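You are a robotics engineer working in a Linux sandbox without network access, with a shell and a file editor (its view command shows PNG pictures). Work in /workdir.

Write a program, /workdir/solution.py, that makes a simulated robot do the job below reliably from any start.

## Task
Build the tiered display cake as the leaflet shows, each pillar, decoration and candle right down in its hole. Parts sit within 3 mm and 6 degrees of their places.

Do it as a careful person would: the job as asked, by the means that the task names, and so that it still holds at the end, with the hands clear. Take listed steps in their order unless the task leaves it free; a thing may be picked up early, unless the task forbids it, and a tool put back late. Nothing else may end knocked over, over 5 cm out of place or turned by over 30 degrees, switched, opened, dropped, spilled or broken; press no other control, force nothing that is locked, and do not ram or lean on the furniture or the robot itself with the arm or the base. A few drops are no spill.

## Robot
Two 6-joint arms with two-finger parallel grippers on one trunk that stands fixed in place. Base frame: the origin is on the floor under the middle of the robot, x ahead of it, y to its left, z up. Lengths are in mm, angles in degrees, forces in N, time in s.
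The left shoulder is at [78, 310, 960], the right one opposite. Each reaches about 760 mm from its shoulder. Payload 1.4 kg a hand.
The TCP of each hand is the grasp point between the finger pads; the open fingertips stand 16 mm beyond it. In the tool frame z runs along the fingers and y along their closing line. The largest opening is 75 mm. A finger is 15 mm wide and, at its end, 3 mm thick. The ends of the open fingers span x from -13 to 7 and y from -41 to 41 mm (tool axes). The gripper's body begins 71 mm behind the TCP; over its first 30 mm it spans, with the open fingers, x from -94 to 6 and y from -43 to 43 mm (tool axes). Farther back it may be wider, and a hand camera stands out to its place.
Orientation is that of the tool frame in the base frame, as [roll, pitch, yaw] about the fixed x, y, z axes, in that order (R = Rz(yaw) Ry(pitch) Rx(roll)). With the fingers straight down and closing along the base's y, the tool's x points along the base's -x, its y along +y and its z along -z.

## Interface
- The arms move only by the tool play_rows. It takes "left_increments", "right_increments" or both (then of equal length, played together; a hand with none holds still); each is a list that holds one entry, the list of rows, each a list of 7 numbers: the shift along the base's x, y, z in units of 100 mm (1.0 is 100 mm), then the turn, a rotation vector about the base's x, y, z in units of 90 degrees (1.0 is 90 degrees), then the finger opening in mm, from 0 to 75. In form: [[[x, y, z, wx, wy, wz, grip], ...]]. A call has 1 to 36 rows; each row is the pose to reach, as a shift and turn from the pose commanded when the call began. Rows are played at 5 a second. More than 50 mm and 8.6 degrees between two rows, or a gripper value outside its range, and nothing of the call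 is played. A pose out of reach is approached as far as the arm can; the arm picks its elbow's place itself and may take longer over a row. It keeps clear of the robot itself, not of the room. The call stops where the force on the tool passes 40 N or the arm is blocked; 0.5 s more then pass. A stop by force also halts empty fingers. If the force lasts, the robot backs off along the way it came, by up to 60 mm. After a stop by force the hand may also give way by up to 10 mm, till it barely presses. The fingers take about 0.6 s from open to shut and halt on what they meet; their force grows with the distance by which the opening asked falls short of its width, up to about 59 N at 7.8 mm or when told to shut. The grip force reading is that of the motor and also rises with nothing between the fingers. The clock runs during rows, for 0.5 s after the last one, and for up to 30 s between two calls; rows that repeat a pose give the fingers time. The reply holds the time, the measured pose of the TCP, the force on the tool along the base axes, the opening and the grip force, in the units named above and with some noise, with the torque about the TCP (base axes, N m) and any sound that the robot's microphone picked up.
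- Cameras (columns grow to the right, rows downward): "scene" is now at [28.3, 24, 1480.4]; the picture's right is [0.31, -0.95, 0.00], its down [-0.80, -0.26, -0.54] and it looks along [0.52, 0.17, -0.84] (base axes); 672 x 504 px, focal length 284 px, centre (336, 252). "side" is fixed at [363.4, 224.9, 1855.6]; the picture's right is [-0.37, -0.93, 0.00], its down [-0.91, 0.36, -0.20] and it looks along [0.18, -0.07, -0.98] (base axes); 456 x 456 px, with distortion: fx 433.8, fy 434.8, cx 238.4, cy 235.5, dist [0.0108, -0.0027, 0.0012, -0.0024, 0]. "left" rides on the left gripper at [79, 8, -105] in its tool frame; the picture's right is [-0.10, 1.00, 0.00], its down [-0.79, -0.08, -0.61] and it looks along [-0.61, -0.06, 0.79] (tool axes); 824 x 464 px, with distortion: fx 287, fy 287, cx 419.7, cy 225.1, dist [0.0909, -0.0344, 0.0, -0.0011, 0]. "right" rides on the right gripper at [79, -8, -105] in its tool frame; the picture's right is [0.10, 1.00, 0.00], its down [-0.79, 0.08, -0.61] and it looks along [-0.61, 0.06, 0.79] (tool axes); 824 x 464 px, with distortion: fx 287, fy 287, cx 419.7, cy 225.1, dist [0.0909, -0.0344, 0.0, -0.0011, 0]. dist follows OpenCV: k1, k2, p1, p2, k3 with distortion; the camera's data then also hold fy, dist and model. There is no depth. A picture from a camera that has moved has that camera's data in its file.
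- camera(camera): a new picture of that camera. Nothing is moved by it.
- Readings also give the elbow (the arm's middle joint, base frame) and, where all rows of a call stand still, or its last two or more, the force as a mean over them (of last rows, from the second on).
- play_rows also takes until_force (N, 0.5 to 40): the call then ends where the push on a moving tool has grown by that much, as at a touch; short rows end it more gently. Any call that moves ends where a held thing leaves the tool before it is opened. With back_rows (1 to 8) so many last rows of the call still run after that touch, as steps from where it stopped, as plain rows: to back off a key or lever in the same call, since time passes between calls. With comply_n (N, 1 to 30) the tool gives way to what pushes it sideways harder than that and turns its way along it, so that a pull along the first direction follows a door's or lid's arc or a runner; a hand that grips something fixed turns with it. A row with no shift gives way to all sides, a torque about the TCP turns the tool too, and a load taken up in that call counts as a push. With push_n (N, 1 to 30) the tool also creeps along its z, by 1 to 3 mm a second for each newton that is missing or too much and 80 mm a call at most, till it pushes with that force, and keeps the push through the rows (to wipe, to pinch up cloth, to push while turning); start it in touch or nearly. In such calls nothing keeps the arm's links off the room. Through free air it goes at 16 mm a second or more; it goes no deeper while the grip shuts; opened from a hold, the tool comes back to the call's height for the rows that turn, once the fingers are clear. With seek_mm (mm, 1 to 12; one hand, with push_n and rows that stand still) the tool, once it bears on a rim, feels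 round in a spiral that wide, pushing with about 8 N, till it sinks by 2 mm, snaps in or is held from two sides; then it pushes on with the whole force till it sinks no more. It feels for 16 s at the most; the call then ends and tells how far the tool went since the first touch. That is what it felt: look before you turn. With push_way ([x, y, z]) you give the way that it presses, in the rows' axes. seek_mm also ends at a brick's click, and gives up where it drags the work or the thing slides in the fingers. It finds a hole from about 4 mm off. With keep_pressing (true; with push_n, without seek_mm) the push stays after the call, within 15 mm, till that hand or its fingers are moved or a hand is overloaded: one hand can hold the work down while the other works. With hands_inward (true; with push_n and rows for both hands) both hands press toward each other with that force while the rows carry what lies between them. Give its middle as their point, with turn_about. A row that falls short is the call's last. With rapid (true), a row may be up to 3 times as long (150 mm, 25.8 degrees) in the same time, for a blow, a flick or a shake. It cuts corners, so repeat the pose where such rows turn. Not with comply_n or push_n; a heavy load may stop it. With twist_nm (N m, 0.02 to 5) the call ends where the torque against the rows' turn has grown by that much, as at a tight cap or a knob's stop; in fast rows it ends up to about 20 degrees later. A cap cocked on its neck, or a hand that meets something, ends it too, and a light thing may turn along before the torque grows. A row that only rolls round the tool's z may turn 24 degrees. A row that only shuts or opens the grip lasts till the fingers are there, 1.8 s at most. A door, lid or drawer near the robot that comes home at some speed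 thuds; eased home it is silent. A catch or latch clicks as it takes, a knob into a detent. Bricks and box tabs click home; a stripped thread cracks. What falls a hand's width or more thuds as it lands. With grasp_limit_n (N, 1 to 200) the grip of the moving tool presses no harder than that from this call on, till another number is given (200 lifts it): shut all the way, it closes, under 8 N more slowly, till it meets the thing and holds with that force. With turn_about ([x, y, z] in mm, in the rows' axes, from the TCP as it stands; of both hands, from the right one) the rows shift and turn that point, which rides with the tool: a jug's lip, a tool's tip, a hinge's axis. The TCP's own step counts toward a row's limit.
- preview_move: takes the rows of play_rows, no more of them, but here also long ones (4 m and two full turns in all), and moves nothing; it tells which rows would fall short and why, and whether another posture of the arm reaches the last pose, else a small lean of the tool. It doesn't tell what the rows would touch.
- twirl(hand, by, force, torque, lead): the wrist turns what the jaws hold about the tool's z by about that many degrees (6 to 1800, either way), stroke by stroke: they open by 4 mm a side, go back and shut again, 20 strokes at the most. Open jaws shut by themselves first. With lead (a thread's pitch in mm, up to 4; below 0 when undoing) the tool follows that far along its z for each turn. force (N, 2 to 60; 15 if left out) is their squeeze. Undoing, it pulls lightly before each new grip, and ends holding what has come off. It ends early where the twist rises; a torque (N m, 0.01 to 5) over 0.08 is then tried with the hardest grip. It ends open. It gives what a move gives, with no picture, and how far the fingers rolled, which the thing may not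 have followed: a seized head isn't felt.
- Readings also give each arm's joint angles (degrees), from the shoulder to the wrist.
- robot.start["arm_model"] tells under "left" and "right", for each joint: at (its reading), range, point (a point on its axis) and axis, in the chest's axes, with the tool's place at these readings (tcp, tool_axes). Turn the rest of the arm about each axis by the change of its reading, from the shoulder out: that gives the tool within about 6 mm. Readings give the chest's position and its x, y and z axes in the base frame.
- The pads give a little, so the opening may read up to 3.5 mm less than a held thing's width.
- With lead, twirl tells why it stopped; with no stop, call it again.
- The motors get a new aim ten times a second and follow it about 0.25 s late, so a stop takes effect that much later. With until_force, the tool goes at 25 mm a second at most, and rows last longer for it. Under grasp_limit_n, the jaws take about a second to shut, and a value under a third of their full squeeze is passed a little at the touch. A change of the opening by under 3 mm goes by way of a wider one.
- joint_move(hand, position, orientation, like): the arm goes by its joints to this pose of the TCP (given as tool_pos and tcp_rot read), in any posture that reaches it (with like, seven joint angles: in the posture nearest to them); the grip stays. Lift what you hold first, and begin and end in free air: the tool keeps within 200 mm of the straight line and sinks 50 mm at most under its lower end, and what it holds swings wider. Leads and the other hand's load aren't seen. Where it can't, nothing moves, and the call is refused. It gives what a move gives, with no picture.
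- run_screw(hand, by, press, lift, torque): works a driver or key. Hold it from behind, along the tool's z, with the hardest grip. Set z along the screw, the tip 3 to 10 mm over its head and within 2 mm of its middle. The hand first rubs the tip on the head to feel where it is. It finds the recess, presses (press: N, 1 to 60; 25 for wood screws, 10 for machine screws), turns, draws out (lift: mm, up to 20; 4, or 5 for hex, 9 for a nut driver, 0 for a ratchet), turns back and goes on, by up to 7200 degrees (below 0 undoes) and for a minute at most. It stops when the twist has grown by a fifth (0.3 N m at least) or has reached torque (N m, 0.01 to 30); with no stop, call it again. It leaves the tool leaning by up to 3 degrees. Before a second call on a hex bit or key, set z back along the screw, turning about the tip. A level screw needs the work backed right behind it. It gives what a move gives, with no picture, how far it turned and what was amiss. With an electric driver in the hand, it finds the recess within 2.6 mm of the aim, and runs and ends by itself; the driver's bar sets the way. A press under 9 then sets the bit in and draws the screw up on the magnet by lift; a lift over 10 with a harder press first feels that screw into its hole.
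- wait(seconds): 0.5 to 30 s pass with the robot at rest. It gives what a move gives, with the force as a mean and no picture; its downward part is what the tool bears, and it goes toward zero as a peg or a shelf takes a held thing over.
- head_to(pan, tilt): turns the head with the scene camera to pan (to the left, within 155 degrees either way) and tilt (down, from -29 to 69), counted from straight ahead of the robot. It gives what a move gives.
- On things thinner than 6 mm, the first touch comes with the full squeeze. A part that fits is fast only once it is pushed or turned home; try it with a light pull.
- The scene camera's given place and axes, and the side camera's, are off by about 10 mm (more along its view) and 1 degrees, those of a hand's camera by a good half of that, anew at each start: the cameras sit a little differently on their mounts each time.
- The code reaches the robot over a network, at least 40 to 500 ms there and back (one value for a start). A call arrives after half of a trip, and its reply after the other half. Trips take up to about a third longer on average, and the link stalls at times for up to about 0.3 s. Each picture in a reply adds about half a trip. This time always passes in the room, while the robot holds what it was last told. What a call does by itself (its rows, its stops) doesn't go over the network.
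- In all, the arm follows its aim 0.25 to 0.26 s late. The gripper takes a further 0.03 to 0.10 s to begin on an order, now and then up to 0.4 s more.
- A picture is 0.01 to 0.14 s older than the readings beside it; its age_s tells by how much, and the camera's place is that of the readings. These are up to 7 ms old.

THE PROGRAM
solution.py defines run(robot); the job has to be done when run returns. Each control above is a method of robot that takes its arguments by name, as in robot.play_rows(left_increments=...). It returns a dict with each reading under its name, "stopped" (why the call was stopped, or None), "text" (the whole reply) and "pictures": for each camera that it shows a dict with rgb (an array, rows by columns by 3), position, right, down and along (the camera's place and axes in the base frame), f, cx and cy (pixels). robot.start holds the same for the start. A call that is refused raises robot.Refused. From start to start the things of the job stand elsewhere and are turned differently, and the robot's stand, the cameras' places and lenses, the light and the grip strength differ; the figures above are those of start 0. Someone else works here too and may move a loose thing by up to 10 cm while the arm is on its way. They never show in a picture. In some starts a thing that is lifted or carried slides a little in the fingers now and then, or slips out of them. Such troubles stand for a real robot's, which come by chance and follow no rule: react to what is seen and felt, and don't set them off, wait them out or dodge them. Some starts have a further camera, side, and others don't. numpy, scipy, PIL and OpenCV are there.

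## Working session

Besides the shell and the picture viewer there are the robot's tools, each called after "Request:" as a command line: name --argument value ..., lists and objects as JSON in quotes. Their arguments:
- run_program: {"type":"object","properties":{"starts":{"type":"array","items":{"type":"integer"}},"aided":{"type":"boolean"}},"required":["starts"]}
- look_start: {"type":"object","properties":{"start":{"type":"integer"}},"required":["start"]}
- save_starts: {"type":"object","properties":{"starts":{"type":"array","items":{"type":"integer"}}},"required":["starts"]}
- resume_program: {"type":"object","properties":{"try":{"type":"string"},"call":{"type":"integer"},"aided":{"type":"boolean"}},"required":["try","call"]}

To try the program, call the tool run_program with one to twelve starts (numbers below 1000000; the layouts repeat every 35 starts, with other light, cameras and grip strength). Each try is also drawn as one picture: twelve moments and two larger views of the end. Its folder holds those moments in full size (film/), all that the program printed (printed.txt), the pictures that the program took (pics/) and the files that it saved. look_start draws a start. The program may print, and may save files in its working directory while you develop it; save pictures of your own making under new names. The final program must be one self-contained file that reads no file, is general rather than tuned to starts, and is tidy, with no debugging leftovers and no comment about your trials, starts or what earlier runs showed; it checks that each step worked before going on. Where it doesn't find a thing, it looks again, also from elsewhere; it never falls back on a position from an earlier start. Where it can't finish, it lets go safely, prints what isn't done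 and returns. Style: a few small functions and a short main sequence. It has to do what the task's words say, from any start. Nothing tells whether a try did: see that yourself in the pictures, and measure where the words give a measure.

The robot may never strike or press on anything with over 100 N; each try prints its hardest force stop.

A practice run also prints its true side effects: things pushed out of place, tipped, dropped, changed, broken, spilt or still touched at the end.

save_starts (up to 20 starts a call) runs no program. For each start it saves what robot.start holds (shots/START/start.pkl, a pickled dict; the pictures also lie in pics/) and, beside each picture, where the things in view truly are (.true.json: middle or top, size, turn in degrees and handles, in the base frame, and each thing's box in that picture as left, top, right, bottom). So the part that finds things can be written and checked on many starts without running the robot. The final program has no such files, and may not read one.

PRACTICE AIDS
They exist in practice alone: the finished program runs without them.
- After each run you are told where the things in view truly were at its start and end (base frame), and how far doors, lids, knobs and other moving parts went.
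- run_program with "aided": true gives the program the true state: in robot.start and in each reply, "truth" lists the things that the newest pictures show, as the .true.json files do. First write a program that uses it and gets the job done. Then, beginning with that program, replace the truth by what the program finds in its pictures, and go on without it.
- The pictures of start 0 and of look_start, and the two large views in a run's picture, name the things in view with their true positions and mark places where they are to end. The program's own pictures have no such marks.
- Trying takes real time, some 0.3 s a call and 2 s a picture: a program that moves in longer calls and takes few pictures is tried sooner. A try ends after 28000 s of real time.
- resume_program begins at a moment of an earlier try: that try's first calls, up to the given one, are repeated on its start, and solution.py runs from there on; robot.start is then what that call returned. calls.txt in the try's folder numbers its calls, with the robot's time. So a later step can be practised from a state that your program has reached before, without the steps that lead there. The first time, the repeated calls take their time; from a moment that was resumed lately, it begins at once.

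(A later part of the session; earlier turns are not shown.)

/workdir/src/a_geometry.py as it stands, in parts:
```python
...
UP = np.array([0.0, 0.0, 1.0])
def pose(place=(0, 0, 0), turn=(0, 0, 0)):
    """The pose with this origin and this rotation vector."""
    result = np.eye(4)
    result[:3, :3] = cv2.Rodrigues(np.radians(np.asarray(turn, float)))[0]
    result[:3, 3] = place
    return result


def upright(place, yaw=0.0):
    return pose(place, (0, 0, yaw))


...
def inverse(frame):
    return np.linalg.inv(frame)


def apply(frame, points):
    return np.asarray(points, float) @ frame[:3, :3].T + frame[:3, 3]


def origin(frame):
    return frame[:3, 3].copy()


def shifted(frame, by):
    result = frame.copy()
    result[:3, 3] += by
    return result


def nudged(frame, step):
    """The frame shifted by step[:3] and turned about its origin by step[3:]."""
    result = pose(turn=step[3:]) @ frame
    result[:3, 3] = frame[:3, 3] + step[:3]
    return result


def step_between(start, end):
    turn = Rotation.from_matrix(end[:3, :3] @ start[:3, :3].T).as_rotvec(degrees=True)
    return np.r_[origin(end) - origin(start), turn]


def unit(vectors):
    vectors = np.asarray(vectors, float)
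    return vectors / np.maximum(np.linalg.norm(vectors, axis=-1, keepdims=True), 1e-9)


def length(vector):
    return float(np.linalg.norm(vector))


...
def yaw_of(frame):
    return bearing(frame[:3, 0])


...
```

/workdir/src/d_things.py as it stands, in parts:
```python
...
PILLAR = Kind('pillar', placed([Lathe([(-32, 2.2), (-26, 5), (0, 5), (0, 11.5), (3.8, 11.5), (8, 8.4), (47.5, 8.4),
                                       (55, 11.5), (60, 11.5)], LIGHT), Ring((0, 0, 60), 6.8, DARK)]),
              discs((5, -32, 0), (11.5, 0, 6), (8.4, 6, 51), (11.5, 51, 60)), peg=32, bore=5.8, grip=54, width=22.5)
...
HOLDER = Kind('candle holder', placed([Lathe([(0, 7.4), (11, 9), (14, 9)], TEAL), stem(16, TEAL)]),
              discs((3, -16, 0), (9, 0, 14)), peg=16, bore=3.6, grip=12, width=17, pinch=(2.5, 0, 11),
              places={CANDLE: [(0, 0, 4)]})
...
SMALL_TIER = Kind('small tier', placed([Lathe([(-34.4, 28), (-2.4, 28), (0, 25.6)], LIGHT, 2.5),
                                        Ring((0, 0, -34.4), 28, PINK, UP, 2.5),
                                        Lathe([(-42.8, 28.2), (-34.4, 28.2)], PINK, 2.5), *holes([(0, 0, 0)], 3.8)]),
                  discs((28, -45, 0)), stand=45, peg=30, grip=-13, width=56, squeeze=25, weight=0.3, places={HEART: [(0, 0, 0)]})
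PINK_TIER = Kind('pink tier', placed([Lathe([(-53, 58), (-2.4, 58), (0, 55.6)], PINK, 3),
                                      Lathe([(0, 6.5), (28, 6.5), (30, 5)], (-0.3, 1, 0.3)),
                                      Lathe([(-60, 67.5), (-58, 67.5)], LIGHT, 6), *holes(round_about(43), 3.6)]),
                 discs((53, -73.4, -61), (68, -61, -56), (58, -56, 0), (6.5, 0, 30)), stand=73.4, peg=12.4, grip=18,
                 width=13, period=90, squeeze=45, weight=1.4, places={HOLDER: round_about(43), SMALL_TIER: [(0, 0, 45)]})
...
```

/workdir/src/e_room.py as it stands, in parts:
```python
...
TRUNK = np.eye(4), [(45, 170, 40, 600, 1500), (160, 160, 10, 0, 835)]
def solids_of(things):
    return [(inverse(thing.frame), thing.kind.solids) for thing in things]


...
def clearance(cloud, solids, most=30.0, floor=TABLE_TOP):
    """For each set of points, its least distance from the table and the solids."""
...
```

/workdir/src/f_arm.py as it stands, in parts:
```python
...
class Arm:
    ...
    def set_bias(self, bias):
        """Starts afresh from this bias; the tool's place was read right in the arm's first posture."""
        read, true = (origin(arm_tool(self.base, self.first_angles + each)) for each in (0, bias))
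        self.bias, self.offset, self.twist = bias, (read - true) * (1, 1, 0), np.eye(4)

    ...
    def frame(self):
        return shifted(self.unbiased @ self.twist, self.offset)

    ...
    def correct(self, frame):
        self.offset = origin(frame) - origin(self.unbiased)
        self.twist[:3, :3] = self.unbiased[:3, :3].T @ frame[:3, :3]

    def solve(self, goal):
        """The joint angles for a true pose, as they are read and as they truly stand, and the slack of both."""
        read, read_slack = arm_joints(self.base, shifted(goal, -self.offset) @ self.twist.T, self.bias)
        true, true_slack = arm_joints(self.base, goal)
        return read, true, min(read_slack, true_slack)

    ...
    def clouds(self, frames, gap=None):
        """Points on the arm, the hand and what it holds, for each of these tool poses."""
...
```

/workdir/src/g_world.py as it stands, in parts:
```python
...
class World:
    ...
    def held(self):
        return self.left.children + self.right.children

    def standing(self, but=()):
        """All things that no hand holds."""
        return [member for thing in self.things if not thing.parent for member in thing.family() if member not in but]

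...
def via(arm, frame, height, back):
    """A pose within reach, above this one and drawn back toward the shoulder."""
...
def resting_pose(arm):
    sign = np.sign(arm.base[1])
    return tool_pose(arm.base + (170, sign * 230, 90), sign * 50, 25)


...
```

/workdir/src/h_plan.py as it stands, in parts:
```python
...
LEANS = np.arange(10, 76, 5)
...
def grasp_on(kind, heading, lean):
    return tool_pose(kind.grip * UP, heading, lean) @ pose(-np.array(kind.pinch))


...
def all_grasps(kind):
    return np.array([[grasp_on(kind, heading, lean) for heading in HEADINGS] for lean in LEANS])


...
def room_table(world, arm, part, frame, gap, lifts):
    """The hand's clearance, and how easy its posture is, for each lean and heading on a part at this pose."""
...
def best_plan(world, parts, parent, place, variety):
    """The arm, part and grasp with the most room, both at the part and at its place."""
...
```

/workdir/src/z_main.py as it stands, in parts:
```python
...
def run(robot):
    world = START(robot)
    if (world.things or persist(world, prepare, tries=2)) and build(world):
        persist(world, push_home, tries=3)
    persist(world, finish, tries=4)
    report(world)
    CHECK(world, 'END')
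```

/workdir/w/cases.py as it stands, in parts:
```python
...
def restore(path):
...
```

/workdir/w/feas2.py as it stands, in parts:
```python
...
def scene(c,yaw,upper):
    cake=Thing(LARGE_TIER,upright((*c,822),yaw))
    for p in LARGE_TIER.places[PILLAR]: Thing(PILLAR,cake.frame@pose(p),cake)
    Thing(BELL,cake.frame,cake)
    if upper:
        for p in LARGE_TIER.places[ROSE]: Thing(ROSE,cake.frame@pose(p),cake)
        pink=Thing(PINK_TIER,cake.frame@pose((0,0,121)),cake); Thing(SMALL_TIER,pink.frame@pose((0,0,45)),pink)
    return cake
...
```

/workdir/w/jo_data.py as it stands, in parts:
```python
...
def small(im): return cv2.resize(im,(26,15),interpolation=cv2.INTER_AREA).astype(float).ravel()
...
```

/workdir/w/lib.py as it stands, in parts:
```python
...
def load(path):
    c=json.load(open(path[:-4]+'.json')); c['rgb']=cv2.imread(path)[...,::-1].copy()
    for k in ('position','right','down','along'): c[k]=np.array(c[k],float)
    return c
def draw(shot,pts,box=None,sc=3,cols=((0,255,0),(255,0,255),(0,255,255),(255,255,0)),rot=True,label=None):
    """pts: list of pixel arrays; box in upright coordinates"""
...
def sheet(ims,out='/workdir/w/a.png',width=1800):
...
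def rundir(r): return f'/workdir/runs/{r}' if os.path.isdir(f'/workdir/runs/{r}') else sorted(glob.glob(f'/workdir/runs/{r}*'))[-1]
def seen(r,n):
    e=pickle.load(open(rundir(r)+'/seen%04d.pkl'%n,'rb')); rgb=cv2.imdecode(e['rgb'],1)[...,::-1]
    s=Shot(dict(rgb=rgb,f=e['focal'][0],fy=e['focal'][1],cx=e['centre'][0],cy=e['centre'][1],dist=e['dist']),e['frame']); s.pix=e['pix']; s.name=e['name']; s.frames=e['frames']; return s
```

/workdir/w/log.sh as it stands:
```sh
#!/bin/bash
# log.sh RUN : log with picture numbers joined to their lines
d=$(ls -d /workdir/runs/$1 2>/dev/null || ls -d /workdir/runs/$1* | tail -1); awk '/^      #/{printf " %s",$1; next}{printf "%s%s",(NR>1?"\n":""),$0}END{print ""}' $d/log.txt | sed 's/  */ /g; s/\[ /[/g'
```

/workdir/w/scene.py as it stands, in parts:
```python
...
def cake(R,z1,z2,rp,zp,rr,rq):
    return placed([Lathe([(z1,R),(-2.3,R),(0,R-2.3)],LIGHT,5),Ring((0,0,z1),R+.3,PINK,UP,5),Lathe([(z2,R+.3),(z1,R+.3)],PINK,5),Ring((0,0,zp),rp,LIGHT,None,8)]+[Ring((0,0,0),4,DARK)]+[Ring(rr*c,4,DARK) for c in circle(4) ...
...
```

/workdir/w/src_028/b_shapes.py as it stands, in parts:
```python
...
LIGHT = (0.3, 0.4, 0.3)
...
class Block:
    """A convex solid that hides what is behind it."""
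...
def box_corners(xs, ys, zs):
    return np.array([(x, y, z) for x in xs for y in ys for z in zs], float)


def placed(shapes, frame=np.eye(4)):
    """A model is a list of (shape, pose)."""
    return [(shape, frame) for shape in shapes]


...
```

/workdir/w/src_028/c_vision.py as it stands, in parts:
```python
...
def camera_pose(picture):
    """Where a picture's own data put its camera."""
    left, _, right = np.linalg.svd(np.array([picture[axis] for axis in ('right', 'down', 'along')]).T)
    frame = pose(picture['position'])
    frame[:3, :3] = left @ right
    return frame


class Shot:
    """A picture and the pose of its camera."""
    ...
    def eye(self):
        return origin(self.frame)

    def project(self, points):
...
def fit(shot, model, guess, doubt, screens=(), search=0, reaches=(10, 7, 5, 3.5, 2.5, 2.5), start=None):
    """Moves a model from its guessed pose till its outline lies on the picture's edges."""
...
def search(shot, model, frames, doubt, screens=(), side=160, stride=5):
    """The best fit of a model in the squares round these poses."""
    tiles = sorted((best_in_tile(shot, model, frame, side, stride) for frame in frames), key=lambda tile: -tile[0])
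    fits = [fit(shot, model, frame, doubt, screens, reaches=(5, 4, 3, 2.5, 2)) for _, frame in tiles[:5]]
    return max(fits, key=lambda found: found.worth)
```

View /workdir/w/a.png

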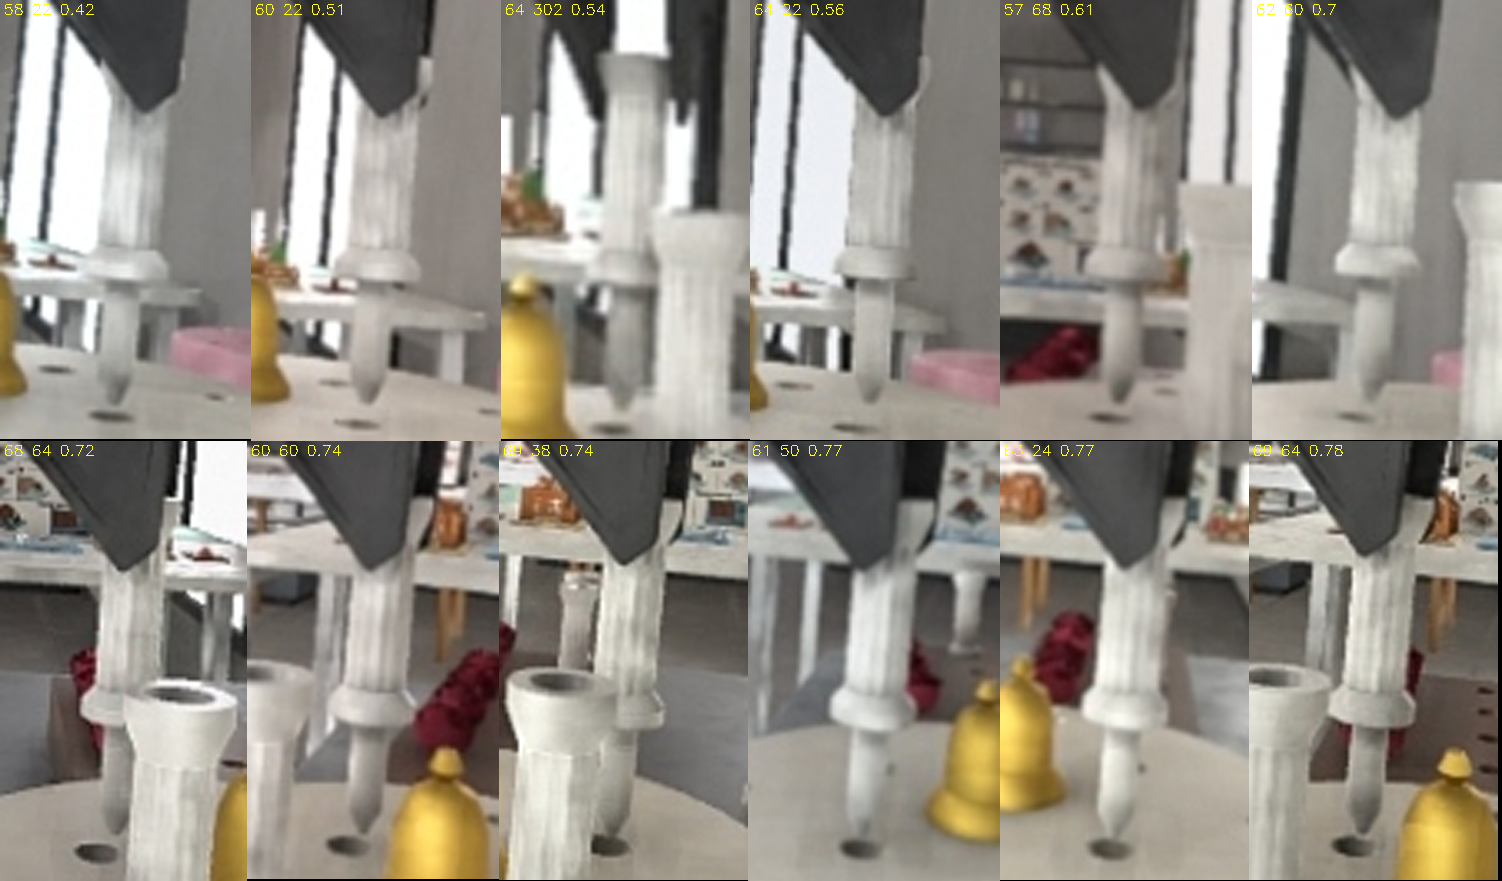

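```bash
cd /workdir/w; cat > t.py <<'E'
from lib import *
import lib,re,subprocess
out=[]
for d in sorted(glob.glob('/workdir/runs/033*')):
    b=os.path.basename(d); L=subprocess.run(['/workdir/w/log.sh',b],capture_output=True,text=True).stdout.splitlines(); n=0; done=set()
    for i,l in enumerate(L):
        if l.startswith('PLAN'): n+=1
        m=re.search(r'l/pillar ([\d.]+)\(\d+\) r/large tier \S+ r/pillar ([\d.]+)\(\d+\) #(\d+) #(\d+)',l)
        if m and L[i+1].startswith((' tip','POOR')) and n not in done:
            z=re.search(r'\[\S+ \S+ (\S+)\]',L[i+1])
            if z and 33<float(z.group(1))<42: done.add(n); out.append((float(m.group(2)),b,int(m.group(4)),int(m.group(3))))
out.sort()
old=lib.edge_profiles
def either(k):
    def f(shot,pixels,normals,colours,offsets):
        v=old(shot,pixels,normals,colours,offsets); w=(colours==LIGHT).all(1)[:,None]
        return np.where(w,np.maximum(v,-k*v),v)
    return f
rng=np.random.default_rng(0)
for which,name in ((2,'helper'),(3,'lead')):
  R={}
  for o in out[:30]:
    b,n=o[1],o[which]; s=seen(b,n); F=s.frames[0]; view=unit(origin(F)-s.eye); ac=unit(np.cross(view,UP)); dn=np.cross(view,ac)
    scr=placed([Block(apply(F,box_corners((-15,15),(-15,15),(44,70))))])
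    A=np.kron(np.eye(2),np.c_[ac,dn,view]); doubt=A@np.diag(np.array([2.5,2,.2,.3,.3,3])**2)@A.T
    starts=[nudged(F,np.r_[ac*a+dn*c,view*t]) for a,c,t in ((0,0,0),(3,0,0),(-3,0,0),(2,2,3),(-2,-2,-3),(0,0,4),(0,0,-4))]
    for k in (0,0.5,1):
        lib.edge_profiles=either(k) if k else old
        fs=[fit(s,PILLAR.model,G,doubt,scr,reaches=(7,5,3.5,2.5,2)) for G in starts]
        t=np.array([(apply(f.frame,(0,0,-32))-apply(F,(0,0,-32)))@ac for f in fs]); R.setdefault(k,[]).append((np.median(t),t.std(),np.median([f.share for f in fs])))
  print(name)
  for k,v in R.items(): v=np.array(v); print(k,'tip',v[:14,0].round(1),'\n  sd ',v[:14,1].round(1),v[:,1].mean().round(2),'\n  share',v[:14,2].round(2))
E
python3 t.py
```

```text
helper
0 tip [ 0.2  0.2 -0.2 -0.   1.9 -0.1 -0.2 -0.1 -0.3  0.   0.1  0.7 -0.3 -0.2] 
  sd  [1.7 1.8 0.2 1.4 2.6 1.6 0.4 0.6 0.4 0.1 0.1 0.2 0.2 0.1] 0.51 
  share [0.46 0.4  0.47 0.48 0.5  0.5  0.48 0.53 0.48 0.52 0.6  0.65 0.58 0.6 ]
0.5 tip [ 0.  -0.4 -0.4 -0.1 -0.3 -0.1 -0.4  0.2 -0.2  0.1  0.1  0.7 -0.3 -0.1] 
  sd  [0.2 0.4 0.1 1.3 1.  1.6 0.3 0.6 0.3 0.1 0.1 0.3 0.6 0.2] 0.4 
  share [0.85 0.85 0.88 0.88 0.7  0.8  0.79 0.67 0.71 0.87 0.62 0.81 0.72 0.73]
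1 tip [ 0.1 -0.5 -0.3 -0.1 -0.7 -0.1 -0.1  0.2 -0.2  0.1  0.2  0.8 -0.3 -0.1] 
  sd  [0.1 0.6 0.1 1.3 0.7 1.1 0.3 0.7 0.7 0.1 1.8 0.4 0.8 0.3] 0.48 
  share [0.87 0.86 0.89 0.89 0.75 0.82 0.78 0.66 0.73 0.91 0.64 0.76 0.74 0.76]
lead
0 tip [-0.1  0.  -0.  -0.  -0.  -0.   0.   0.   0.  -0.   0.1  0.1 -0.1 -0. ] 
  sd  [0.1 0.  0.1 0.1 0.1 0.1 0.1 0.1 0.  0.  0.2 0.1 0.1 0.1] 0.06 
  share [0.79 0.89 0.85 0.73 0.8  0.69 0.86 0.72 0.91 0.86 0.93 0.93 0.96 0.81]
0.5 tip [-0.1  0.  -0.  -0.  -0.   0.   0.1  0.   0.  -0.   0.1  0.1 -0.1 -0.1] 
  sd  [0.1 0.  0.  0.1 0.1 0.1 0.1 0.1 0.  0.  0.4 0.1 0.1 0.1] 0.08 
  share [0.82 0.91 0.96 0.85 0.89 0.84 0.88 0.85 0.97 0.87 0.93 0.95 0.99 0.94]
1 tip [-0.   0.  -0.   0.  -0.   0.   0.1  0.   0.  -0.   0.1  0.1 -0.1 -0. ] 
  sd  [0.4 0.4 0.  0.1 0.1 0.1 0.1 0.  0.  0.  0.4 0.1 0.1 0.1] 0.08 
  share [0.83 0.94 0.98 0.89 0.93 0.89 0.92 0.9  0.98 0.87 0.94 0.96 0.99 0.97]
```

```bash
cd /workdir/w; for d in ../runs/033*; do echo $(basename $d) $(grep SURVEY $d/log.txt | sed 's/  */ /g') $(grep "BIAS end left" $d/log.txt | cut -c14-36); done; ls ../runs/033_start58/pics | head -8; cat > t.py <<'E'
from lib import *
ims=[]
for s in (58,67,68,57):
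    f=sorted(glob.glob(f'/workdir/runs/033_start{s}/pics/*scene.png'))[-1]; p=load(f); sh=Shot(p,camera_pose(p))
    pts=[sh.project(box_corners([x],np.arange(-300,700,25),[740])) for x in (320,380)]
    ims.append(draw(sh,pts,[60,60,672,440],1.2,rot=False,label=s))
sheet(ims,width=1500)
E
python3 t.py
```

```text
033_start57 SURVEY [578.4 184.1 13.5] [615.7 454.2 -18.1] [645.4 -10.8 0.0] [434.4 473.6 -11.5] [ 470.3 -130.0 -4.1] 323.43 [582.5 175.4 822.0] 13
033_start58 SURVEY [625.7 209.9 2.1] [728.7 459.8 18.2] [658.3 -73.5 -0.0] [501.5 502.1 -9.2] [ 482.9 -122.2 -3.6] 383.72 [611.6 194.7 822.0] 0.
033_start60 SURVEY [558.1 176.7 -7.0] [666.0 403.6 1.1] [603.1 -50.4 -0.0] [445.3 508.5 -2.2] [ 496.7 -108.2 0.6] 315.14 [566.4 166.5 822.0] -7
033_start61 SURVEY [633.2 170.1 0.5] [647.4 388.8 -6.0] [654.5 -69.8 0.0] [469.8 500.0 11.3] [ 485.6 -117.3 -13.0] 340.21 [616.2 175.0 822.0] 1.
033_start62 SURVEY [611.4 175.8 3.5] [651.8 412.8 4.7] [753.5 -61.2 0.0] [467.6 443.0 16.1] [ 506.8 -172.5 -4.7] 344.41 [591.0 178.4 822.0] 1.
033_start63 SURVEY [578.3 138.8 -4.7] [651.2 370.1 1.0] [632.1 -74.1 0.0] [503.8 462.2 -0.7] [ 457.5 -160.5 -6.0] 337.33 [562.2 151.4 822.0] -3
033_start64 SURVEY [561.1 172.8 1.9] [637.7 407.7 -23.3] [585.2 -82.0 0.0] [425.8 453.1 -2.8] [ 442.8 -129.3 -20.6] 311.11 [577.2 168.0 822.0] 2.
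033_start65 SURVEY [604.7 146.6 -3.5] [623.4 385.9 -6.9] [665.7 -40.8 0.0] [461.5 459.0 6.5] [ 483.1 -128.6 3.8] 322.65 [598.8 158.0 822.0] -4
033_start66 SURVEY [587.5 169.1 -2.9] [607.3 433.2 -6.4] [684.9 -54.1 0.0] [447.5 450.5 2.4] [ 493.6 -171.1 1.8] 316.51 [598.3 165.3 822.0] -3
033_start67 SURVEY [587.1 160.6 7.0] [663.3 441.2 -13.6] [657.0 -97.8 0.0] [500.7 490.6 -1.8] [ 464.2 -146.2 12.8] 350.14 [608.9 168.9 822.0] 6.
033_start68 SURVEY [565.4 153.0 5.0] [653.2 398.1 0.4] [701.7 -84.5 -0.0] [517.4 444.8 -0.6] [ 495.8 -163.7 1.7] 361.43 [572.5 148.5 822.0] 3.
033_start69 SURVEY [611.9 160.1 -6.9] [616.5 440.9 -12.8] [607.4 -17.9 0.0] [427.1 455.0 5.1] [ 456.9 -119.0 -4.8] 328.85 [605.2 166.8 822.0] -7
000_left.json
000_left.png
000_right.json
000_right.png
000_scene.json
000_scene.png
000_side.json
000_side.png
```

View /workdir/w/a.png

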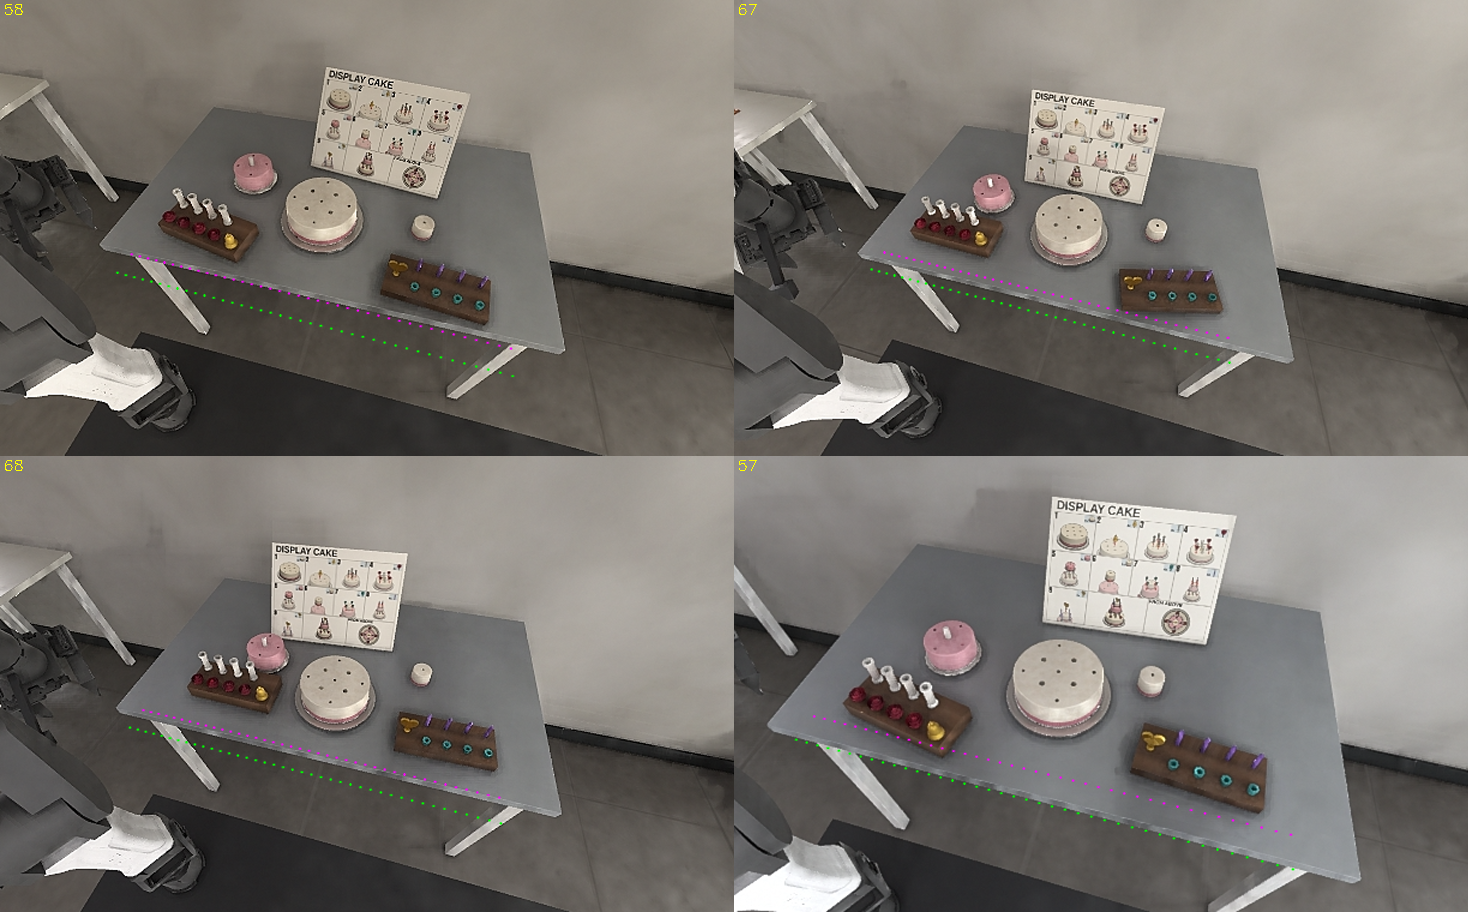

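```bash
cd /workdir/w; grep -h "CHECK small\|CHECK pink" ../runs/033_start68/log.txt ../runs/033_start60/log.txt ../runs/033_start62/log.txt ../runs/033_start58/log.txt; cat > t.py <<'E'
from cases import *
import re
def state(run,name,k=0):
    L=[l for l in open(rundir(run)+'/log.txt') if l.startswith('CHECK '+name)]
    return restore(rundir(run)+'/state%04d.pkl'%int(re.search(r'call (\d+)',L[k]).group(1)))
W=state('033_start68','small tier'); cake=W.cake; print(origin(cake.frame),yaw_of(cake.frame))
pink=[t for t in cake.children if t.kind is PINK_TIER][0]; parts=[t for t in W.standing() if t.kind is HOLDER]
F=cake.frame.copy()
for x in (490,475,460,445,430):
  for yaw in (-10,5,15):
    cake.correct(upright((x,190,822),yaw)); out=[]
    for spot in pink.kind.places[HOLDER]:
        p=best_plan(W,parts[:1],pink,spot,0); out.append('%s %d/%.1f'%(p.arm.side[0],p.note[0],p.note[4]))
    print(x,yaw,'pink yaw %.0f'%yaw_of(pink.frame),out)
E
python3 t.py
```

```text
CHECK pink tier call 420 sim 1282.00 real 1514 cpu 161
CHECK small tier call 464 sim 1430.90 real 1709 cpu 178
CHECK pink tier call 399 sim 1063.70 real 1330 cpu 146
CHECK pink tier call 415 sim 1119.40 real 1325 cpu 145
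CHECK pink tier call 434 sim 1173.10 real 1492 cpu 174
CHECK small tier call 476 sim 1289.00 real 1650 cpu 194
[488.01 150.92 822.  ] 3.4490256219540654
490 -10 pink yaw -10 ['l 30/-0.1', 'l 60/3.8', 'l 45/8.4', 'r 60/9.1']
490 5 pink yaw 5 ['l 30/-0.1', 'l 45/6.6', 'l 45/8.4', 'r 60/5.6']
490 15 pink yaw 15 ['l 30/-0.1', 'l 45/8.4', 'l 45/8.4', 'r 60/3.9']
475 -10 pink yaw -10 ['l 30/-0.1', 'l 60/3.8', 'l 45/8.4', 'r 60/9.1']
475 5 pink yaw 5 ['l 30/-0.1', 'l 45/8.4', 'l 45/8.4', 'r 60/7.3']
475 15 pink yaw 15 ['l 30/-0.1', 'l 45/8.4', 'l 45/8.4', 'r 60/3.9']
460 -10 pink yaw -10 ['l 30/-0.1', 'l 55/5.3', 'l 45/8.4', 'r 55/8.8']
460 5 pink yaw 5 ['l 30/-0.1', 'l 45/8.4', 'l 45/8.4', 'r 60/7.3']
460 15 pink yaw 15 ['l 30/-0.1', 'l 45/8.4', 'l 45/8.4', 'r 60/5.6']
445 -10 pink yaw -10 ['l 30/-0.1', 'l 60/5.6', 'l 45/8.4', 'r 50/8.6']
445 5 pink yaw 5 ['l 30/-0.1', 'l 45/8.4', 'l 45/8.4', 'r 60/9.1']
445 15 pink yaw 15 ['l 30/-0.1', 'l 45/8.4', 'l 45/8.4', 'r 60/5.6']
430 -10 pink yaw -10 ['l 30/-0.1', 'l 60/5.6', 'l 45/8.4', 'r 50/8.6']
430 5 pink yaw 5 ['l 30/-0.1', 'l 45/8.4', 'l 45/8.4', 'r 60/9.1']
430 15 pink yaw 15 ['l 30/-0.1', 'l 45/8.4', 'l 45/8.4', 'r 60/7.3']
```

```bash
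cd /workdir/w; cat >> cases.py <<'E'
def state(run,name,k=0):
    L=[l for l in open(rundir(run)+'/log.txt') if l.startswith('CHECK '+name)]
    return restore(rundir(run)+'/state%04d.pkl'%int(re.search(r'call (\d+)',L[k]).group(1)))
E
cat > t.py <<'E'
from cases import *
W=state('033_start68','small tier'); cake=W.cake; print(W.left.bias,W.left.offset,W.right.bias)
pink=[t for t in cake.children if t.kind is PINK_TIER][0]; parts=[t for t in W.standing() if t.kind is HOLDER]; a=W.left
for x,y in ((490,190),(460,190),(430,190),(460,240),(460,140)):
    cake.correct(upright((x,y,822),0)); seat=pink.frame@pose((43,0,0))
    for lean in (15,20,25,30):
        o=[]
        for h in (0,-15):
            T=seat@grasp_on(HOLDER,h,lean); r,t,s=a.solve(shifted(T,24*UP)); 
            o+=['h%d read %.1f true %.1f room %.1f'%(h,r[3],t[3],clearance(a.clouds([shifted(T,8*UP)],24),solids_of(W.standing()))[0])]
        print(x,y,lean,o)
E
python3 t.py; for d in ../runs/033*; do echo $(basename $d) $(grep "BIAS left" $d/log.txt | tail -1 | cut -c10-28) $(grep -m1 "PLAN candle holder" $d/log.txt | cut -c20-60); done
```

```text
[ 0.    0.    0.   -2.17 -1.92  0.67] [-13.6   -0.48   5.89] [ 0.    0.    0.   -0.65  0.49  3.37]
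490 190 15 ['h0 read 104.1 true 102.8 room 6.7', 'h-15 read 103.6 true 102.4 room 3.3']
490 190 20 ['h0 read 98.3 true 90.1 room 4.2', 'h-15 read 96.4 true 89.1 room 1.3']
490 190 25 ['h0 read 82.7 true 78.1 room 1.7', 'h-15 read 81.3 true 77.0 room -0.6']
490 190 30 ['h0 read 71.7 true 68.1 room -0.1', 'h-15 read 70.3 true 66.8 room -2.3']
460 190 15 ['h0 read 99.7 true 93.4 room 6.7', 'h-15 read 98.6 true 92.8 room 3.3']
460 190 20 ['h0 read 87.0 true 82.8 room 4.2', 'h-15 read 85.9 true 81.9 room 1.3']
460 190 25 ['h0 read 76.9 true 73.5 room 1.7', 'h-15 read 75.6 true 72.4 room -0.6']
460 190 30 ['h0 read 67.8 true 64.8 room -0.1', 'h-15 read 66.3 true 63.5 room -2.3']
430 190 15 ['h0 read 90.9 true 87.0 room 6.7', 'h-15 read 90.1 true 86.4 room 3.3']
430 190 20 ['h0 read 81.8 true 78.5 room 4.2', 'h-15 read 80.7 true 77.6 room 1.3']
430 190 25 ['h0 read 73.3 true 70.5 room 1.7', 'h-15 read 72.0 true 69.3 room -0.6']
430 190 30 ['h0 read 65.1 true 62.6 room -0.1', 'h-15 read 63.6 true 61.2 room -2.3']
460 240 15 ['h0 read 95.5 true 90.5 room 6.7', 'h-15 read 95.2 true 90.4 room 3.3']
460 240 20 ['h0 read 84.4 true 80.6 room 4.2', 'h-15 read 84.1 true 80.5 room 1.3']
460 240 25 ['h0 read 74.8 true 71.6 room 1.7', 'h-15 read 74.6 true 71.5 room -0.6']
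460 240 30 ['h0 read 65.8 true 63.0 room -0.1', 'h-15 read 65.6 true 63.0 room -2.3']
460 140 15 ['h0 read 105.4 true 100.3 room 6.7', 'h-15 read 104.6 true 98.7 room 3.3']
460 140 20 ['h0 read 92.0 true 86.9 room 4.2', 'h-15 read 89.8 true 85.0 room 1.3']
460 140 25 ['h0 read 80.7 true 76.8 room 1.7', 'h-15 read 78.2 true 74.6 room -0.6']
460 140 30 ['h0 read 71.0 true 67.8 room -0.1', 'h-15 read 68.2 true 65.1 room -2.3']
033_start57 [-2.7 1.7 -0.6] [ left [ 20.0 -30.0 0.0 9.5 4.2] [446
033_start58 [ 1.5 -0.5 -0.7] [ left [ 25.0 -45.0 0.0 9.8 1.7] [458
033_start60 [-1.4 0.0 0.5] [
033_start61 [-1.0 0.3 -1.1] [ left [ 20.0 -30.0 0.0 9.5 4.2] [469
033_start62 [-2.0 -1.4 4.0] [
033_start63 [ 0.1 -0.6 1.2] [ left [ 20.0 -45.0 0.0 9.4 4.2] [ 43
033_start64 [-0.5 2.0 2.1] [ left [ 15.0 -37.5 -7.5 9.7 5.0] [434
033_start65 [ 0.4 -2.2 4.1] [ left [ 20.0 -45.0 0.0 9.4 4.2] [451
033_start66 [-1.1 1.6 0.8] [ left [ 25.0 -45.0 0.0 9.8 1.7] [ 46
033_start67 [0.3 0.2 2.0] [ 0. left [ 20.0 -45.0 0.0 9.4 4.2] [ 42
033_start68 [-2.2 -1.9 0.7] [ left [ 30.0 -45.0 0.0 9.4 -0.1] [ 46
033_start69 [ 0.9 -0.2 -1.9] [ left [ 15.0 -37.5 0.0 9.7 6.7] [433
```

```bash
cd /workdir/w; cat > t.py <<'E'
from cases import *
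W=state('033_start68','small tier'); cake=W.cake
pink=[t for t in cake.children if t.kind is PINK_TIER][0]; parts=[t for t in W.standing() if t.kind is HOLDER]; a=W.left
for x,y in ((490,150),(460,150),(430,190)):
    cake.correct(upright((x,y,822),3)); p=best_plan(W,parts,pink,(43,0,0),0); print(x,y,np.array(p.note),origin(p.part.frame))
    r,e=room_table(W,a,parts[0],pink.frame@pose((43,0,0)),24,(8,24)); print(' there',r.max(1)[:6])
for p in parts:
    r,e=room_table(W,a,p,p.frame,37,(4,24)); print(origin(p.frame),r.max(1)[:6])
# small tier reach
W=state('033_start62','pink tier'); small=[t for t in W.things if t.kind is SMALL_TIER][0]; a=W.right
import lib
for grip,pinch in ((-13,(-1,0,7)),(-9,(0,0,10)),(-8,(1,0,11)),(-7,(2,0,12)),(-6,(3,0,12))):
    SMALL_TIER.grip,SMALL_TIER.pinch=grip,pinch; all_grasps.cache_clear(); out=[]
    for d in range(690,770,10):
        small.correct(pose((*(a.base[:2]+d*unit((675,240))),785)))
        r,e=room_table(W,a,small,small.frame,75,(4,8)); k=np.unravel_index(r.argmax(),r.shape); out.append('%d:%d/%.0f'%(d,LEANS[k[0]],r.max()))
    print(grip,pinch,*out)
print(a.offset,a.bias)
E
python3 t.py
```

```text
490 150 [ 30.   -45.     0.     9.41  -0.1 ] [ 466.39 -114.52  766.  ]
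 there [-99.   -99.   -99.     1.74  -0.1   -1.84]
460 150 [ 30.   -45.     0.     9.41  -0.1 ] [ 466.39 -114.52  766.  ]
 there [-99.   -99.     4.2    1.74  -0.1   -1.84]
430 190 [ 30.   -45.     0.     9.41  -0.1 ] [ 466.39 -114.52  766.  ]
 there [-99.     6.71   4.2    1.74  -0.1   -1.84]
[ 466.39 -114.52  766.  ] [-99.   -99.   -99.   -99.     9.72   9.67]
[ 467.83 -164.5   766.  ] [-99.   -99.   -99.   -99.   -99.     9.67]
[ 469.27 -214.48  766.  ] [-99. -99. -99. -99. -99. -99.]
[ 470.71 -264.46  766.  ] [-99. -99. -99. -99. -99. -99.]
-13 (-1, 0, 7) 690:55/11 700:55/8 710:60/-1 720:60/-1 730:65/-12 740:70/-24 750:75/-34 760:10/-99
-9 (0, 0, 10) 690:55/18 700:55/18 710:60/6 720:60/6 730:65/-6 740:70/-18 750:75/-29 760:10/-99
-8 (1, 0, 11) 690:55/20 700:55/20 710:60/8 720:60/8 730:65/-4 740:70/-15 750:75/-26 760:10/-99
-7 (2, 0, 12) 690:55/22 700:55/22 710:60/10 720:60/10 730:65/-1 740:70/-13 750:75/-24 760:10/-99
-6 (3, 0, 12) 690:55/24 700:55/24 710:60/12 720:60/12 730:65/0 740:70/-11 750:75/-22 760:10/-99
[  2.62 -12.28  -2.25] [ 0.    0.    0.    3.59 -0.12  1.85]
```

```bash
cd /workdir/w; for d in ../runs/033*; do ./log.sh $(basename $d) | awk -v b=$(basename $d) '/^PLAN/{p=$2 $3} /travel/{s=$0; gsub(/[\[\]]/," ",s); n=split(s,a," "); if (a[n-2]<4 || a[n-1]<4 || a[n-3]<0) print substr(b,10),p,$0}'; done | cut -c1-130 | awk '{k=$1 $2 $4; if(c[k]++<3) print}'
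```

```text
58 smalltier  travel left [509.8 187.6 1034.3] rise 120 0 spare 2.7 [0.5 30.0] 20
60 pillarleft  travel left [490.9 214.7 952.3] rise 60 0 spare 6.6 [2.9 25.0] 17
60 smalltier  travel left [541.8 -7.2 885.7] rise 300 130 spare -3.2 [18.8 -5.3] 22
60 smalltier  travel left [603.9 -63.2 820.7] rise 0 0 spare 3.0 [3.2 22.6] 7
60 smalltier  travel left [599.6 -68.6 817.1] rise 300 130 spare -30.3 [26.5 -6.3] 28
61 smalltier  travel left [462.5 185.1 1030.5] rise 120 0 spare 3.4 [2.4 30.0] 20
61 candleholder  travel right [422.7 -123.4 796.4] rise 0 0 spare 1.3 [30.0 -8.8] 24
61 candleholder  travel right [230.0 -530.0 1050.0] rise 0 0 spare 3.0 [29.3 3.9] 31
61 candleholder  travel right [430.4 -21.0 1015.0] rise 0 0 spare 3.0 [3.3 30.0] 36
61 candleleft  travel right [230.0 -530.0 1050.0] rise 0 0 spare 3.0 [30.0 3.3] 27
61 candleleft  travel right [447.3 -129.5 1041.0] rise 0 0 spare 3.0 [0.6 30.0] 35
61 heartleft  travel right [230.0 -530.0 1050.0] rise 0 0 spare 3.0 [30.0 -14.1] 35
61 heartright  travel right [427.6 -80.1 915.6] rise 0 0 spare 3.0 [-15.4 -2.6] 24
61 heartright  travel right [528.3 -34.1 848.6] rise 0 0 spare 3.0 [-2.8 18.2] 8
61 heartright  travel right [230.0 -530.0 1050.0] rise 0 0 spare 3.0 [3.6 30.0] 35
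69 pinktier  travel left [452.6 163.8 1003.3] rise 120 0 spare 7.2 [2.7 25.2] 22
```

```bash
cd /workdir/w; cat > t.py <<'E'
from cases import *
for f in sorted(glob.glob(rundir('033_start61')+'/state*.pkl'))[12:]:
    W=restore(f); a=W.right; R=resting_pose(a); cl=a.clouds([R])
    print(f[-8:-4],'R',a.offset.round(0),step_between(np.eye(4),a.twist)[3:].round(1),'L',W.left.offset.round(0),step_between(np.eye(4),W.left.twist)[3:].round(1),'trunk',clearance(cl,[TRUNK]),'things',clearance(cl,solids_of(W.standing())),'rack',origin(W.things[4].frame)[:2].round(0),round(yaw_of(W.things[4].frame)),'cake',origin(W.cake.frame)[:2].round(0),[t.kind.name for t in W.held()])
E
python3 t.py; grep -h "low rack\|cake candle " ../runs/033_start61/*.txt | grep -v "sight\|adjust\|moved\|find\|TROU" | head -5 | cut -c1-600
```

```text
0430 R [ -8. -16.   3.] [1.3 0.2 0.6] L [ -3. -11.   2.] [1.2 0.1 1.2] trunk [30.] things [30.] rack [ 486. -117.] -13 cake [473. 185.] []
0465 R [-10. -14.   1.] [ 0.8 -0.1  0.2] L [ -3. -10.   4.] [0.5 0.1 1.5] trunk [30.] things [30.] rack [ 464. -129.] -14 cake [471. 189.] []
0525 R [-11. -13.   0.] [ 0.6 -0.1  0.5] L [-11. -14.  -2.] [-2.  -0.7 -0.5] trunk [30.] things [30.] rack [ 465. -125.] -14 cake [468. 189.] ['candle holder']
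0534 R [-11. -13.  -0.] [ 0.6 -0.2  0.5] L [ -7. -11.  -2.] [-2.1 -0.1  0.1] trunk [30.] things [30.] rack [ 465. -125.] -14 cake [467. 190.] ['candle holder']
0573 R [-10. -12.   3.] [0.4 0.5 0.8] L [-6. -3. -0.] [0.5 0.1 1.1] trunk [30.] things [30.] rack [ 464. -123.] -13 cake [467. 190.] ['candle holder']
0637 R [-11. -13.   1.] [0.2 1.2 0.4] L [-12.  -6.  -1.] [ 1.  -0.8  0.9] trunk [30.] things [30.] rack [ 464. -123.] -13 cake [468. 190.] ['candle holder']
0652 R [ -8. -16.  15.] [0.5 0.9 0.4] L [ 16. -86.  -0.] [-9.1  0.5 -4.6] trunk [30.] things [30.] rack [ 464. -123.] -13 cake [468. 190.] ['candle holder']
0685 R [ -9. -14.  -0.] [-0.1  1.1  0.2] L [-19. -65.   1.] [-15.9  -0.3  -6.9] trunk [30.] things [30.] rack [ 464. -123.] -13 cake [469. 195.] []
0727 R [  5. -29.   2.] [-0.6  6.  -2.1] L [-18. -65.   2.] [-14.2  -0.7  -9.6] trunk [3.95] things [30.] rack [ 403. -104.] -6 cake [469. 137.] []
0778 R [ -6. -69.  -3.] [-5.5 -1.1 -2.3] L [-22. -67.   2.] [-12.6  -0.9 -11.4] trunk [24.05] things [30.] rack [ 390. -101.] -6 cake [451. 146.] []
0822 R [ 15. -75.   0.] [-14.7  -0.3  -8. ] L [-19. -69.   3.] [-10.2   0.6 -12.5] trunk [21.48] things [30.] rack [ 410. -126.] -6 cake [457. 121.] []
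0879 R [ 13. -73.  -1.] [-12.6   0.2  -9.2] L [  10. -104.   -3.] [-15.2   1.9  -7.4] trunk [17.93] things [30.] rack [ 422. -120.] -8 cake [474. 134.] []
0924 R [  48. -118.   -0.] [-12.9  -0.7 -10.5] L [  13. -104.    3.] [-11.2  -0.4 -11.9] trunk [3.33] things [30.] rack [ 426. -162.] -7 cake [500.  97.] []
0965 R [  70. -113.    3.] [-13.8   0.8  -8.1] L [   9. -106.    2.] [-12.4  -1.1 -10.6] trunk [-14.08] things [30.] rack [ 455. -167.] -8 cake [485. 109.] []
1010 R [177.  30. -69.] [-13.2  -9.8  -7.8] L [ -31. -107.    5.] [-13.    0.9  -8.2] trunk [30.] things [30.] rack [ 531. -165.] -10 cake [485. 109.] ['heart']
1042 R [ 163.   25. -106.] [-13.1  -8.5  -7.3] L [   2. -124.    1.] [-15.3   0.4  -7.2] trunk [30.] things [30.] rack [ 531. -165.] -10 cake [485. 109.] ['heart']
1083 R [ 151.   22. -127.] [-12.7  -7.7  -7.7] L [  25. -142.    2.] [-11.1  -1.   -8.7] trunk [30.] things [30.] rack [ 531. -165.] -10 cake [485. 109.] []
1086 R [ 151.   22. -127.] [-12.7  -7.7  -7.7] L [  25. -142.    2.] [-11.1  -1.   -8.7] trunk [30.] things [30.] rack [ 531. -165.] -10 cake [485. 109.] []
1090 R [ 151.   22. -127.] [-12.7  -7.7  -7.7] L [  25. -142.    2.] [-11.1  -1.   -8.7] trunk [30.] things [30.] rack [ 531. -165.] -10 cake [485. 109.] []
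1097 R [ 151.   22. -127.] [-12.7  -7.7  -7.7] L [  25. -142.    2.] [-11.1  -1.   -8.7] trunk [30.] things [30.] rack [ 531. -165.] -10 cake [485. 109.] []
1102 R [ 151.   22. -127.] [-12.7  -7.7  -7.7] L [  25. -142.    2.] [-11.1  -1.   -8.7] trunk [30.] things [30.] rack [ 531. -165.] -10 cake [485. 109.] []
1103 R [ 151.   22. -127.] [-12.7  -7.7  -7.7] L [  25. -142.    2.] [-11.1  -1.   -8.7] trunk [30.] things [30.] rack [ 531. -165.] -10 cake [485. 109.] []
Not done: the low rack is not where it was
```

```bash
cd /workdir/w; cat > t.py <<'E'
from cases import *
for d in sorted(glob.glob('/workdir/runs/033*')):
    o=[]
    for f in sorted(glob.glob(d+'/state*.pkl')):
        if d.endswith('61') and int(f[-8:-4])>640: continue
        W=restore(f); r=[]
        for a in W.arms:
            off,tw=a.offset.copy(),step_between(np.eye(4),a.twist)[3:]; a.set_bias(a.bias); r+=[length((off-a.offset)[:2]),abs(off[2]),length(tw)]
        o.append(r)
    print(d[-2:],'max',np.max(o,0).round(1),'last',np.round(o[-1],1))
E
python3 t.py; ./log.sh 033_start61 | awk '/CHECK trouble call 637/{f=1} /CHECK trouble call 685|CHECK candle holder call 685/{f=0} f' | grep -v "settle\| moved" | cut -c1-170 | head -34
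```

```text
57 max [14.   4.9  1.7 24.9  5.   1.6] last [14.   2.   0.7  6.5  1.8  0.6]
58 max [10.   2.4  2.  18.   3.9  3.1] last [8.7 0.  0.3 9.3 3.  1.5]
60 max [ 4.2  2.7  1.6 20.7  8.2  1.9] last [ 3.3  2.7  1.5 17.7  6.9  1.3]
61 max [14.9  4.4  2.2 11.6  3.5  1.7] last [9.8 1.2 1.6 8.9 0.7 1.3]
62 max [ 6.4  8.   1.  20.9  4.5  2.3] last [ 6.3  1.7  0.8 20.6  2.2  1.8]
63 max [12.7  3.   2.1 20.9  3.8  2.4] last [12.3  0.9  1.  12.3  1.   2.4]
64 max [ 9.2  4.2  1.8 11.7  6.5  1.9] last [6.1 0.8 0.5 6.6 0.2 1.4]
65 max [15.9  3.8  2.3 25.9  4.3  2. ] last [15.9  0.3  1.  25.9  3.8  1.5]
66 max [ 9.   5.   1.4 19.5  6.3  1.5] last [8.9 0.1 0.8 5.3 0.1 1.2]
67 max [21.3  5.   2.2 24.2 10.5  2.1] last [21.3  0.2  0.5 10.5  8.4  1.2]
68 max [11.9  5.9  3.7 19.2  3.1  3.8] last [6.  1.4 2.9 8.  2.  3.8]
69 max [15.3  6.3  2.  18.   5.2  1.7] last [15.3  0.8  1.5 12.4  1.3  0.7]
CHECK trouble call 637 sim 1870.70 real 2531 cpu 330
 travel left [230.0 530.0 1050.0] rise 0 0 spare 12.0 [30.0 30.0] 17
 travel right [230.0 -530.0 1050.0] rise 0 0 spare 3.0 [13.5 30.0] 36
 side view 21.00 237 0.37
 travel right [422.7 -123.4 796.4] rise 0 0 spare 1.3 [30.0 -8.8] 24
 travel left [363.3 7.1 834.7] rise 210 0 spare 12.0 [30.0 30.0] 37
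 in hand [-0.2 -0.3 1.1 -0.3 0.1 0.1] [(0.39, 84), (0.38, 86)]
 repeat 0.29 0.04
 repeat 0.29 0.18
 sight right low rack [-0.7 30.4 -0.5 1.6 0.9 -7.5] share 0.29 656 #264
 repeat 0.41 0.33
 repeat 0.41 0.79
 sight left low rack [-36.6 64.1 0.7 -1.2 -0.5 -10.4] share 0.79 723
 held by helper [1.0 0.6 0.3 0.0 -0.0 0.0] 0.05 59
 adjust r/low rack 0.06(454) r/candle holder 0.37(84) l/low rack 0.80(670) l/candle holder 0.03(60) #265 #266
POOR
 in hand [0.0 -0.0 -0.0 -0.0 -0.1 0.0] [(0.37, 84), (0.37, 84)]
 repeat 0.22 0.07
 repeat 0.22 0.29
 sight right low rack [-21.4 42.2 1.4 1.9 0.6 -0.7] share 0.29 631 #267
 repeat 0.80 0.39
 repeat 0.80 0.55
 sight left low rack [0.0 0.0 -0.0 -0.0 0.0 -0.0] share 0.80 671
 held by helper [1.1 -1.5 13.3 -0.1 -0.1 -0.0] 0.52 29
 adjust r/low rack 0.04(637) r/candle holder 0.37(84) l/low rack 0.77(729) l/candle holder 0.34(62) #268 #269
POOR
 tip [2.8 -24.7 44.6] tilt [-3.7 1.9 -4.1]
STOPPED 648 stopped in row 2 (right hand): the force on the tool passed its limit at 44 N (the readings are from after the stop); the commanded pose is now the measured o
STOPPED 649 stopped in row 3 (right hand): the force on the tool passed its limit at 53 N (the readings are from after the stop); the commanded pose is now the measured o
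STOPPED 650 stopped in row 3 (right hand): the force on the tool passed its limit at 46 N (the readings are from after the stop); the commanded pose is now the measured o
 adjust r/low rack 0.00(368) r/candle holder 0.01(73) l/low rack 0.78(646) l/candle holder 0.00(58) #270 #271
POOR
 in hand [-0.0 0.0 0.0 -0.0 0.0 -0.0] [(0.01, 73), (0.01, 73)]
 repeat 0.03 0.01
```

```bash
cd /workdir/w; ./log.sh 033_start60 | grep -A8 "PLAN small" | grep -v "settle\| moved" | head -16 | cut -c1-150; cat > t.py <<'E'
from cases import *
W=state('033_start60','pink tier'); a=W.left; small=[t for t in W.things if t.kind is SMALL_TIER][0]; print(origin(W.cake.frame))
p=best_plan(W,[small],[t for t in W.cake.children if t.kind is PINK_TIER][0],(0,0,45),0); print(p.note,p.arm.side)
tool=small.frame@p.grasp; sol=solids_of(W.standing(but=[small]))
for rise,back in ((0,0),(40,0),(110,0),(110,70),(200,70),(260,70)):
    F=via(a,tool,tool[2,3]+rise,back); c=a.clouds([F])[0]; d=clearance(c[:,None],sol); k=d.argmin(); print(rise,back,round(d.min(),1),c[k],'link' if k>=len(c)-49 else apply(inverse(F),c[k]))
E
python3 t.py
```

```text
PLAN small tier left [50.0 -67.5 -7.5 12.0 25.0] [603.1 -50.4 785.0]
 travel right [230.0 -530.0 1050.0] rise 0 0 spare 12.0 [30.0 30.0] 33
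 travel left [541.8 -7.2 885.7] rise 300 130 spare -3.2 [18.8 -5.3] 22
NOTE moving [3.6 -3.0 -6.9]
 sight left small tier [0.3 -12.5 4.2 -1.6 0.0 -0.1] share 1.00 28
TROUBLE the small tier is not where it was
CHECK trouble call 404 sim 1087.50 real 1369 cpu 153
SOUND 405 heard: thud
 travel left [230.0 530.0 1050.0] rise 30 0 spare 12.0 [21.8 30.0] 32
--
PLAN small tier left [50.0 -67.5 0.0 9.5 25.0] [606.7 -66.0 785.0]
 travel left [546.0 -21.8 885.7] rise 90 0 spare 0.1 [30.0 4.7] 33
 sight left small tier [-0.6 -3.9 3.5 -0.7 0.1 -0.0] share 0.93 117
 travel left [603.9 -63.2 820.7] rise 0 0 spare 3.0 [3.2 22.6] 7
 sight left small tier [0.9 -0.5 0.8 0.3 -0.1 0.0] share 0.91 188
 sight left small tier [-0.4 0.4 0.1 -0.1 -0.2 0.0] share 0.56 202 #134
[453.82 182.04 822.  ]
(np.int64(50), np.float64(-67.5), np.float64(-7.5), np.float64(11.975999481806767), np.float64(25.004911574391517)) left
0 0 14.9 [531.15  99.77 782.3 ] [  98.   -9. -127.]
40 0 14.9 [531.15  99.77 822.3 ] [  98.   -9. -127.]
110 0 30.0 [613.15 -48.56 870.55] [ 6.4 10.  16. ]
110 70 -5.3 [472.13 137.41 892.3 ] [  98.   -9. -127.]
200 70 24.1 [482.68 111.93 959.15] [ 98.  -9. -91.]
260 70 30.0 [ 554.13  -10.93 1020.55] [ 6.4 10.  16. ]
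```

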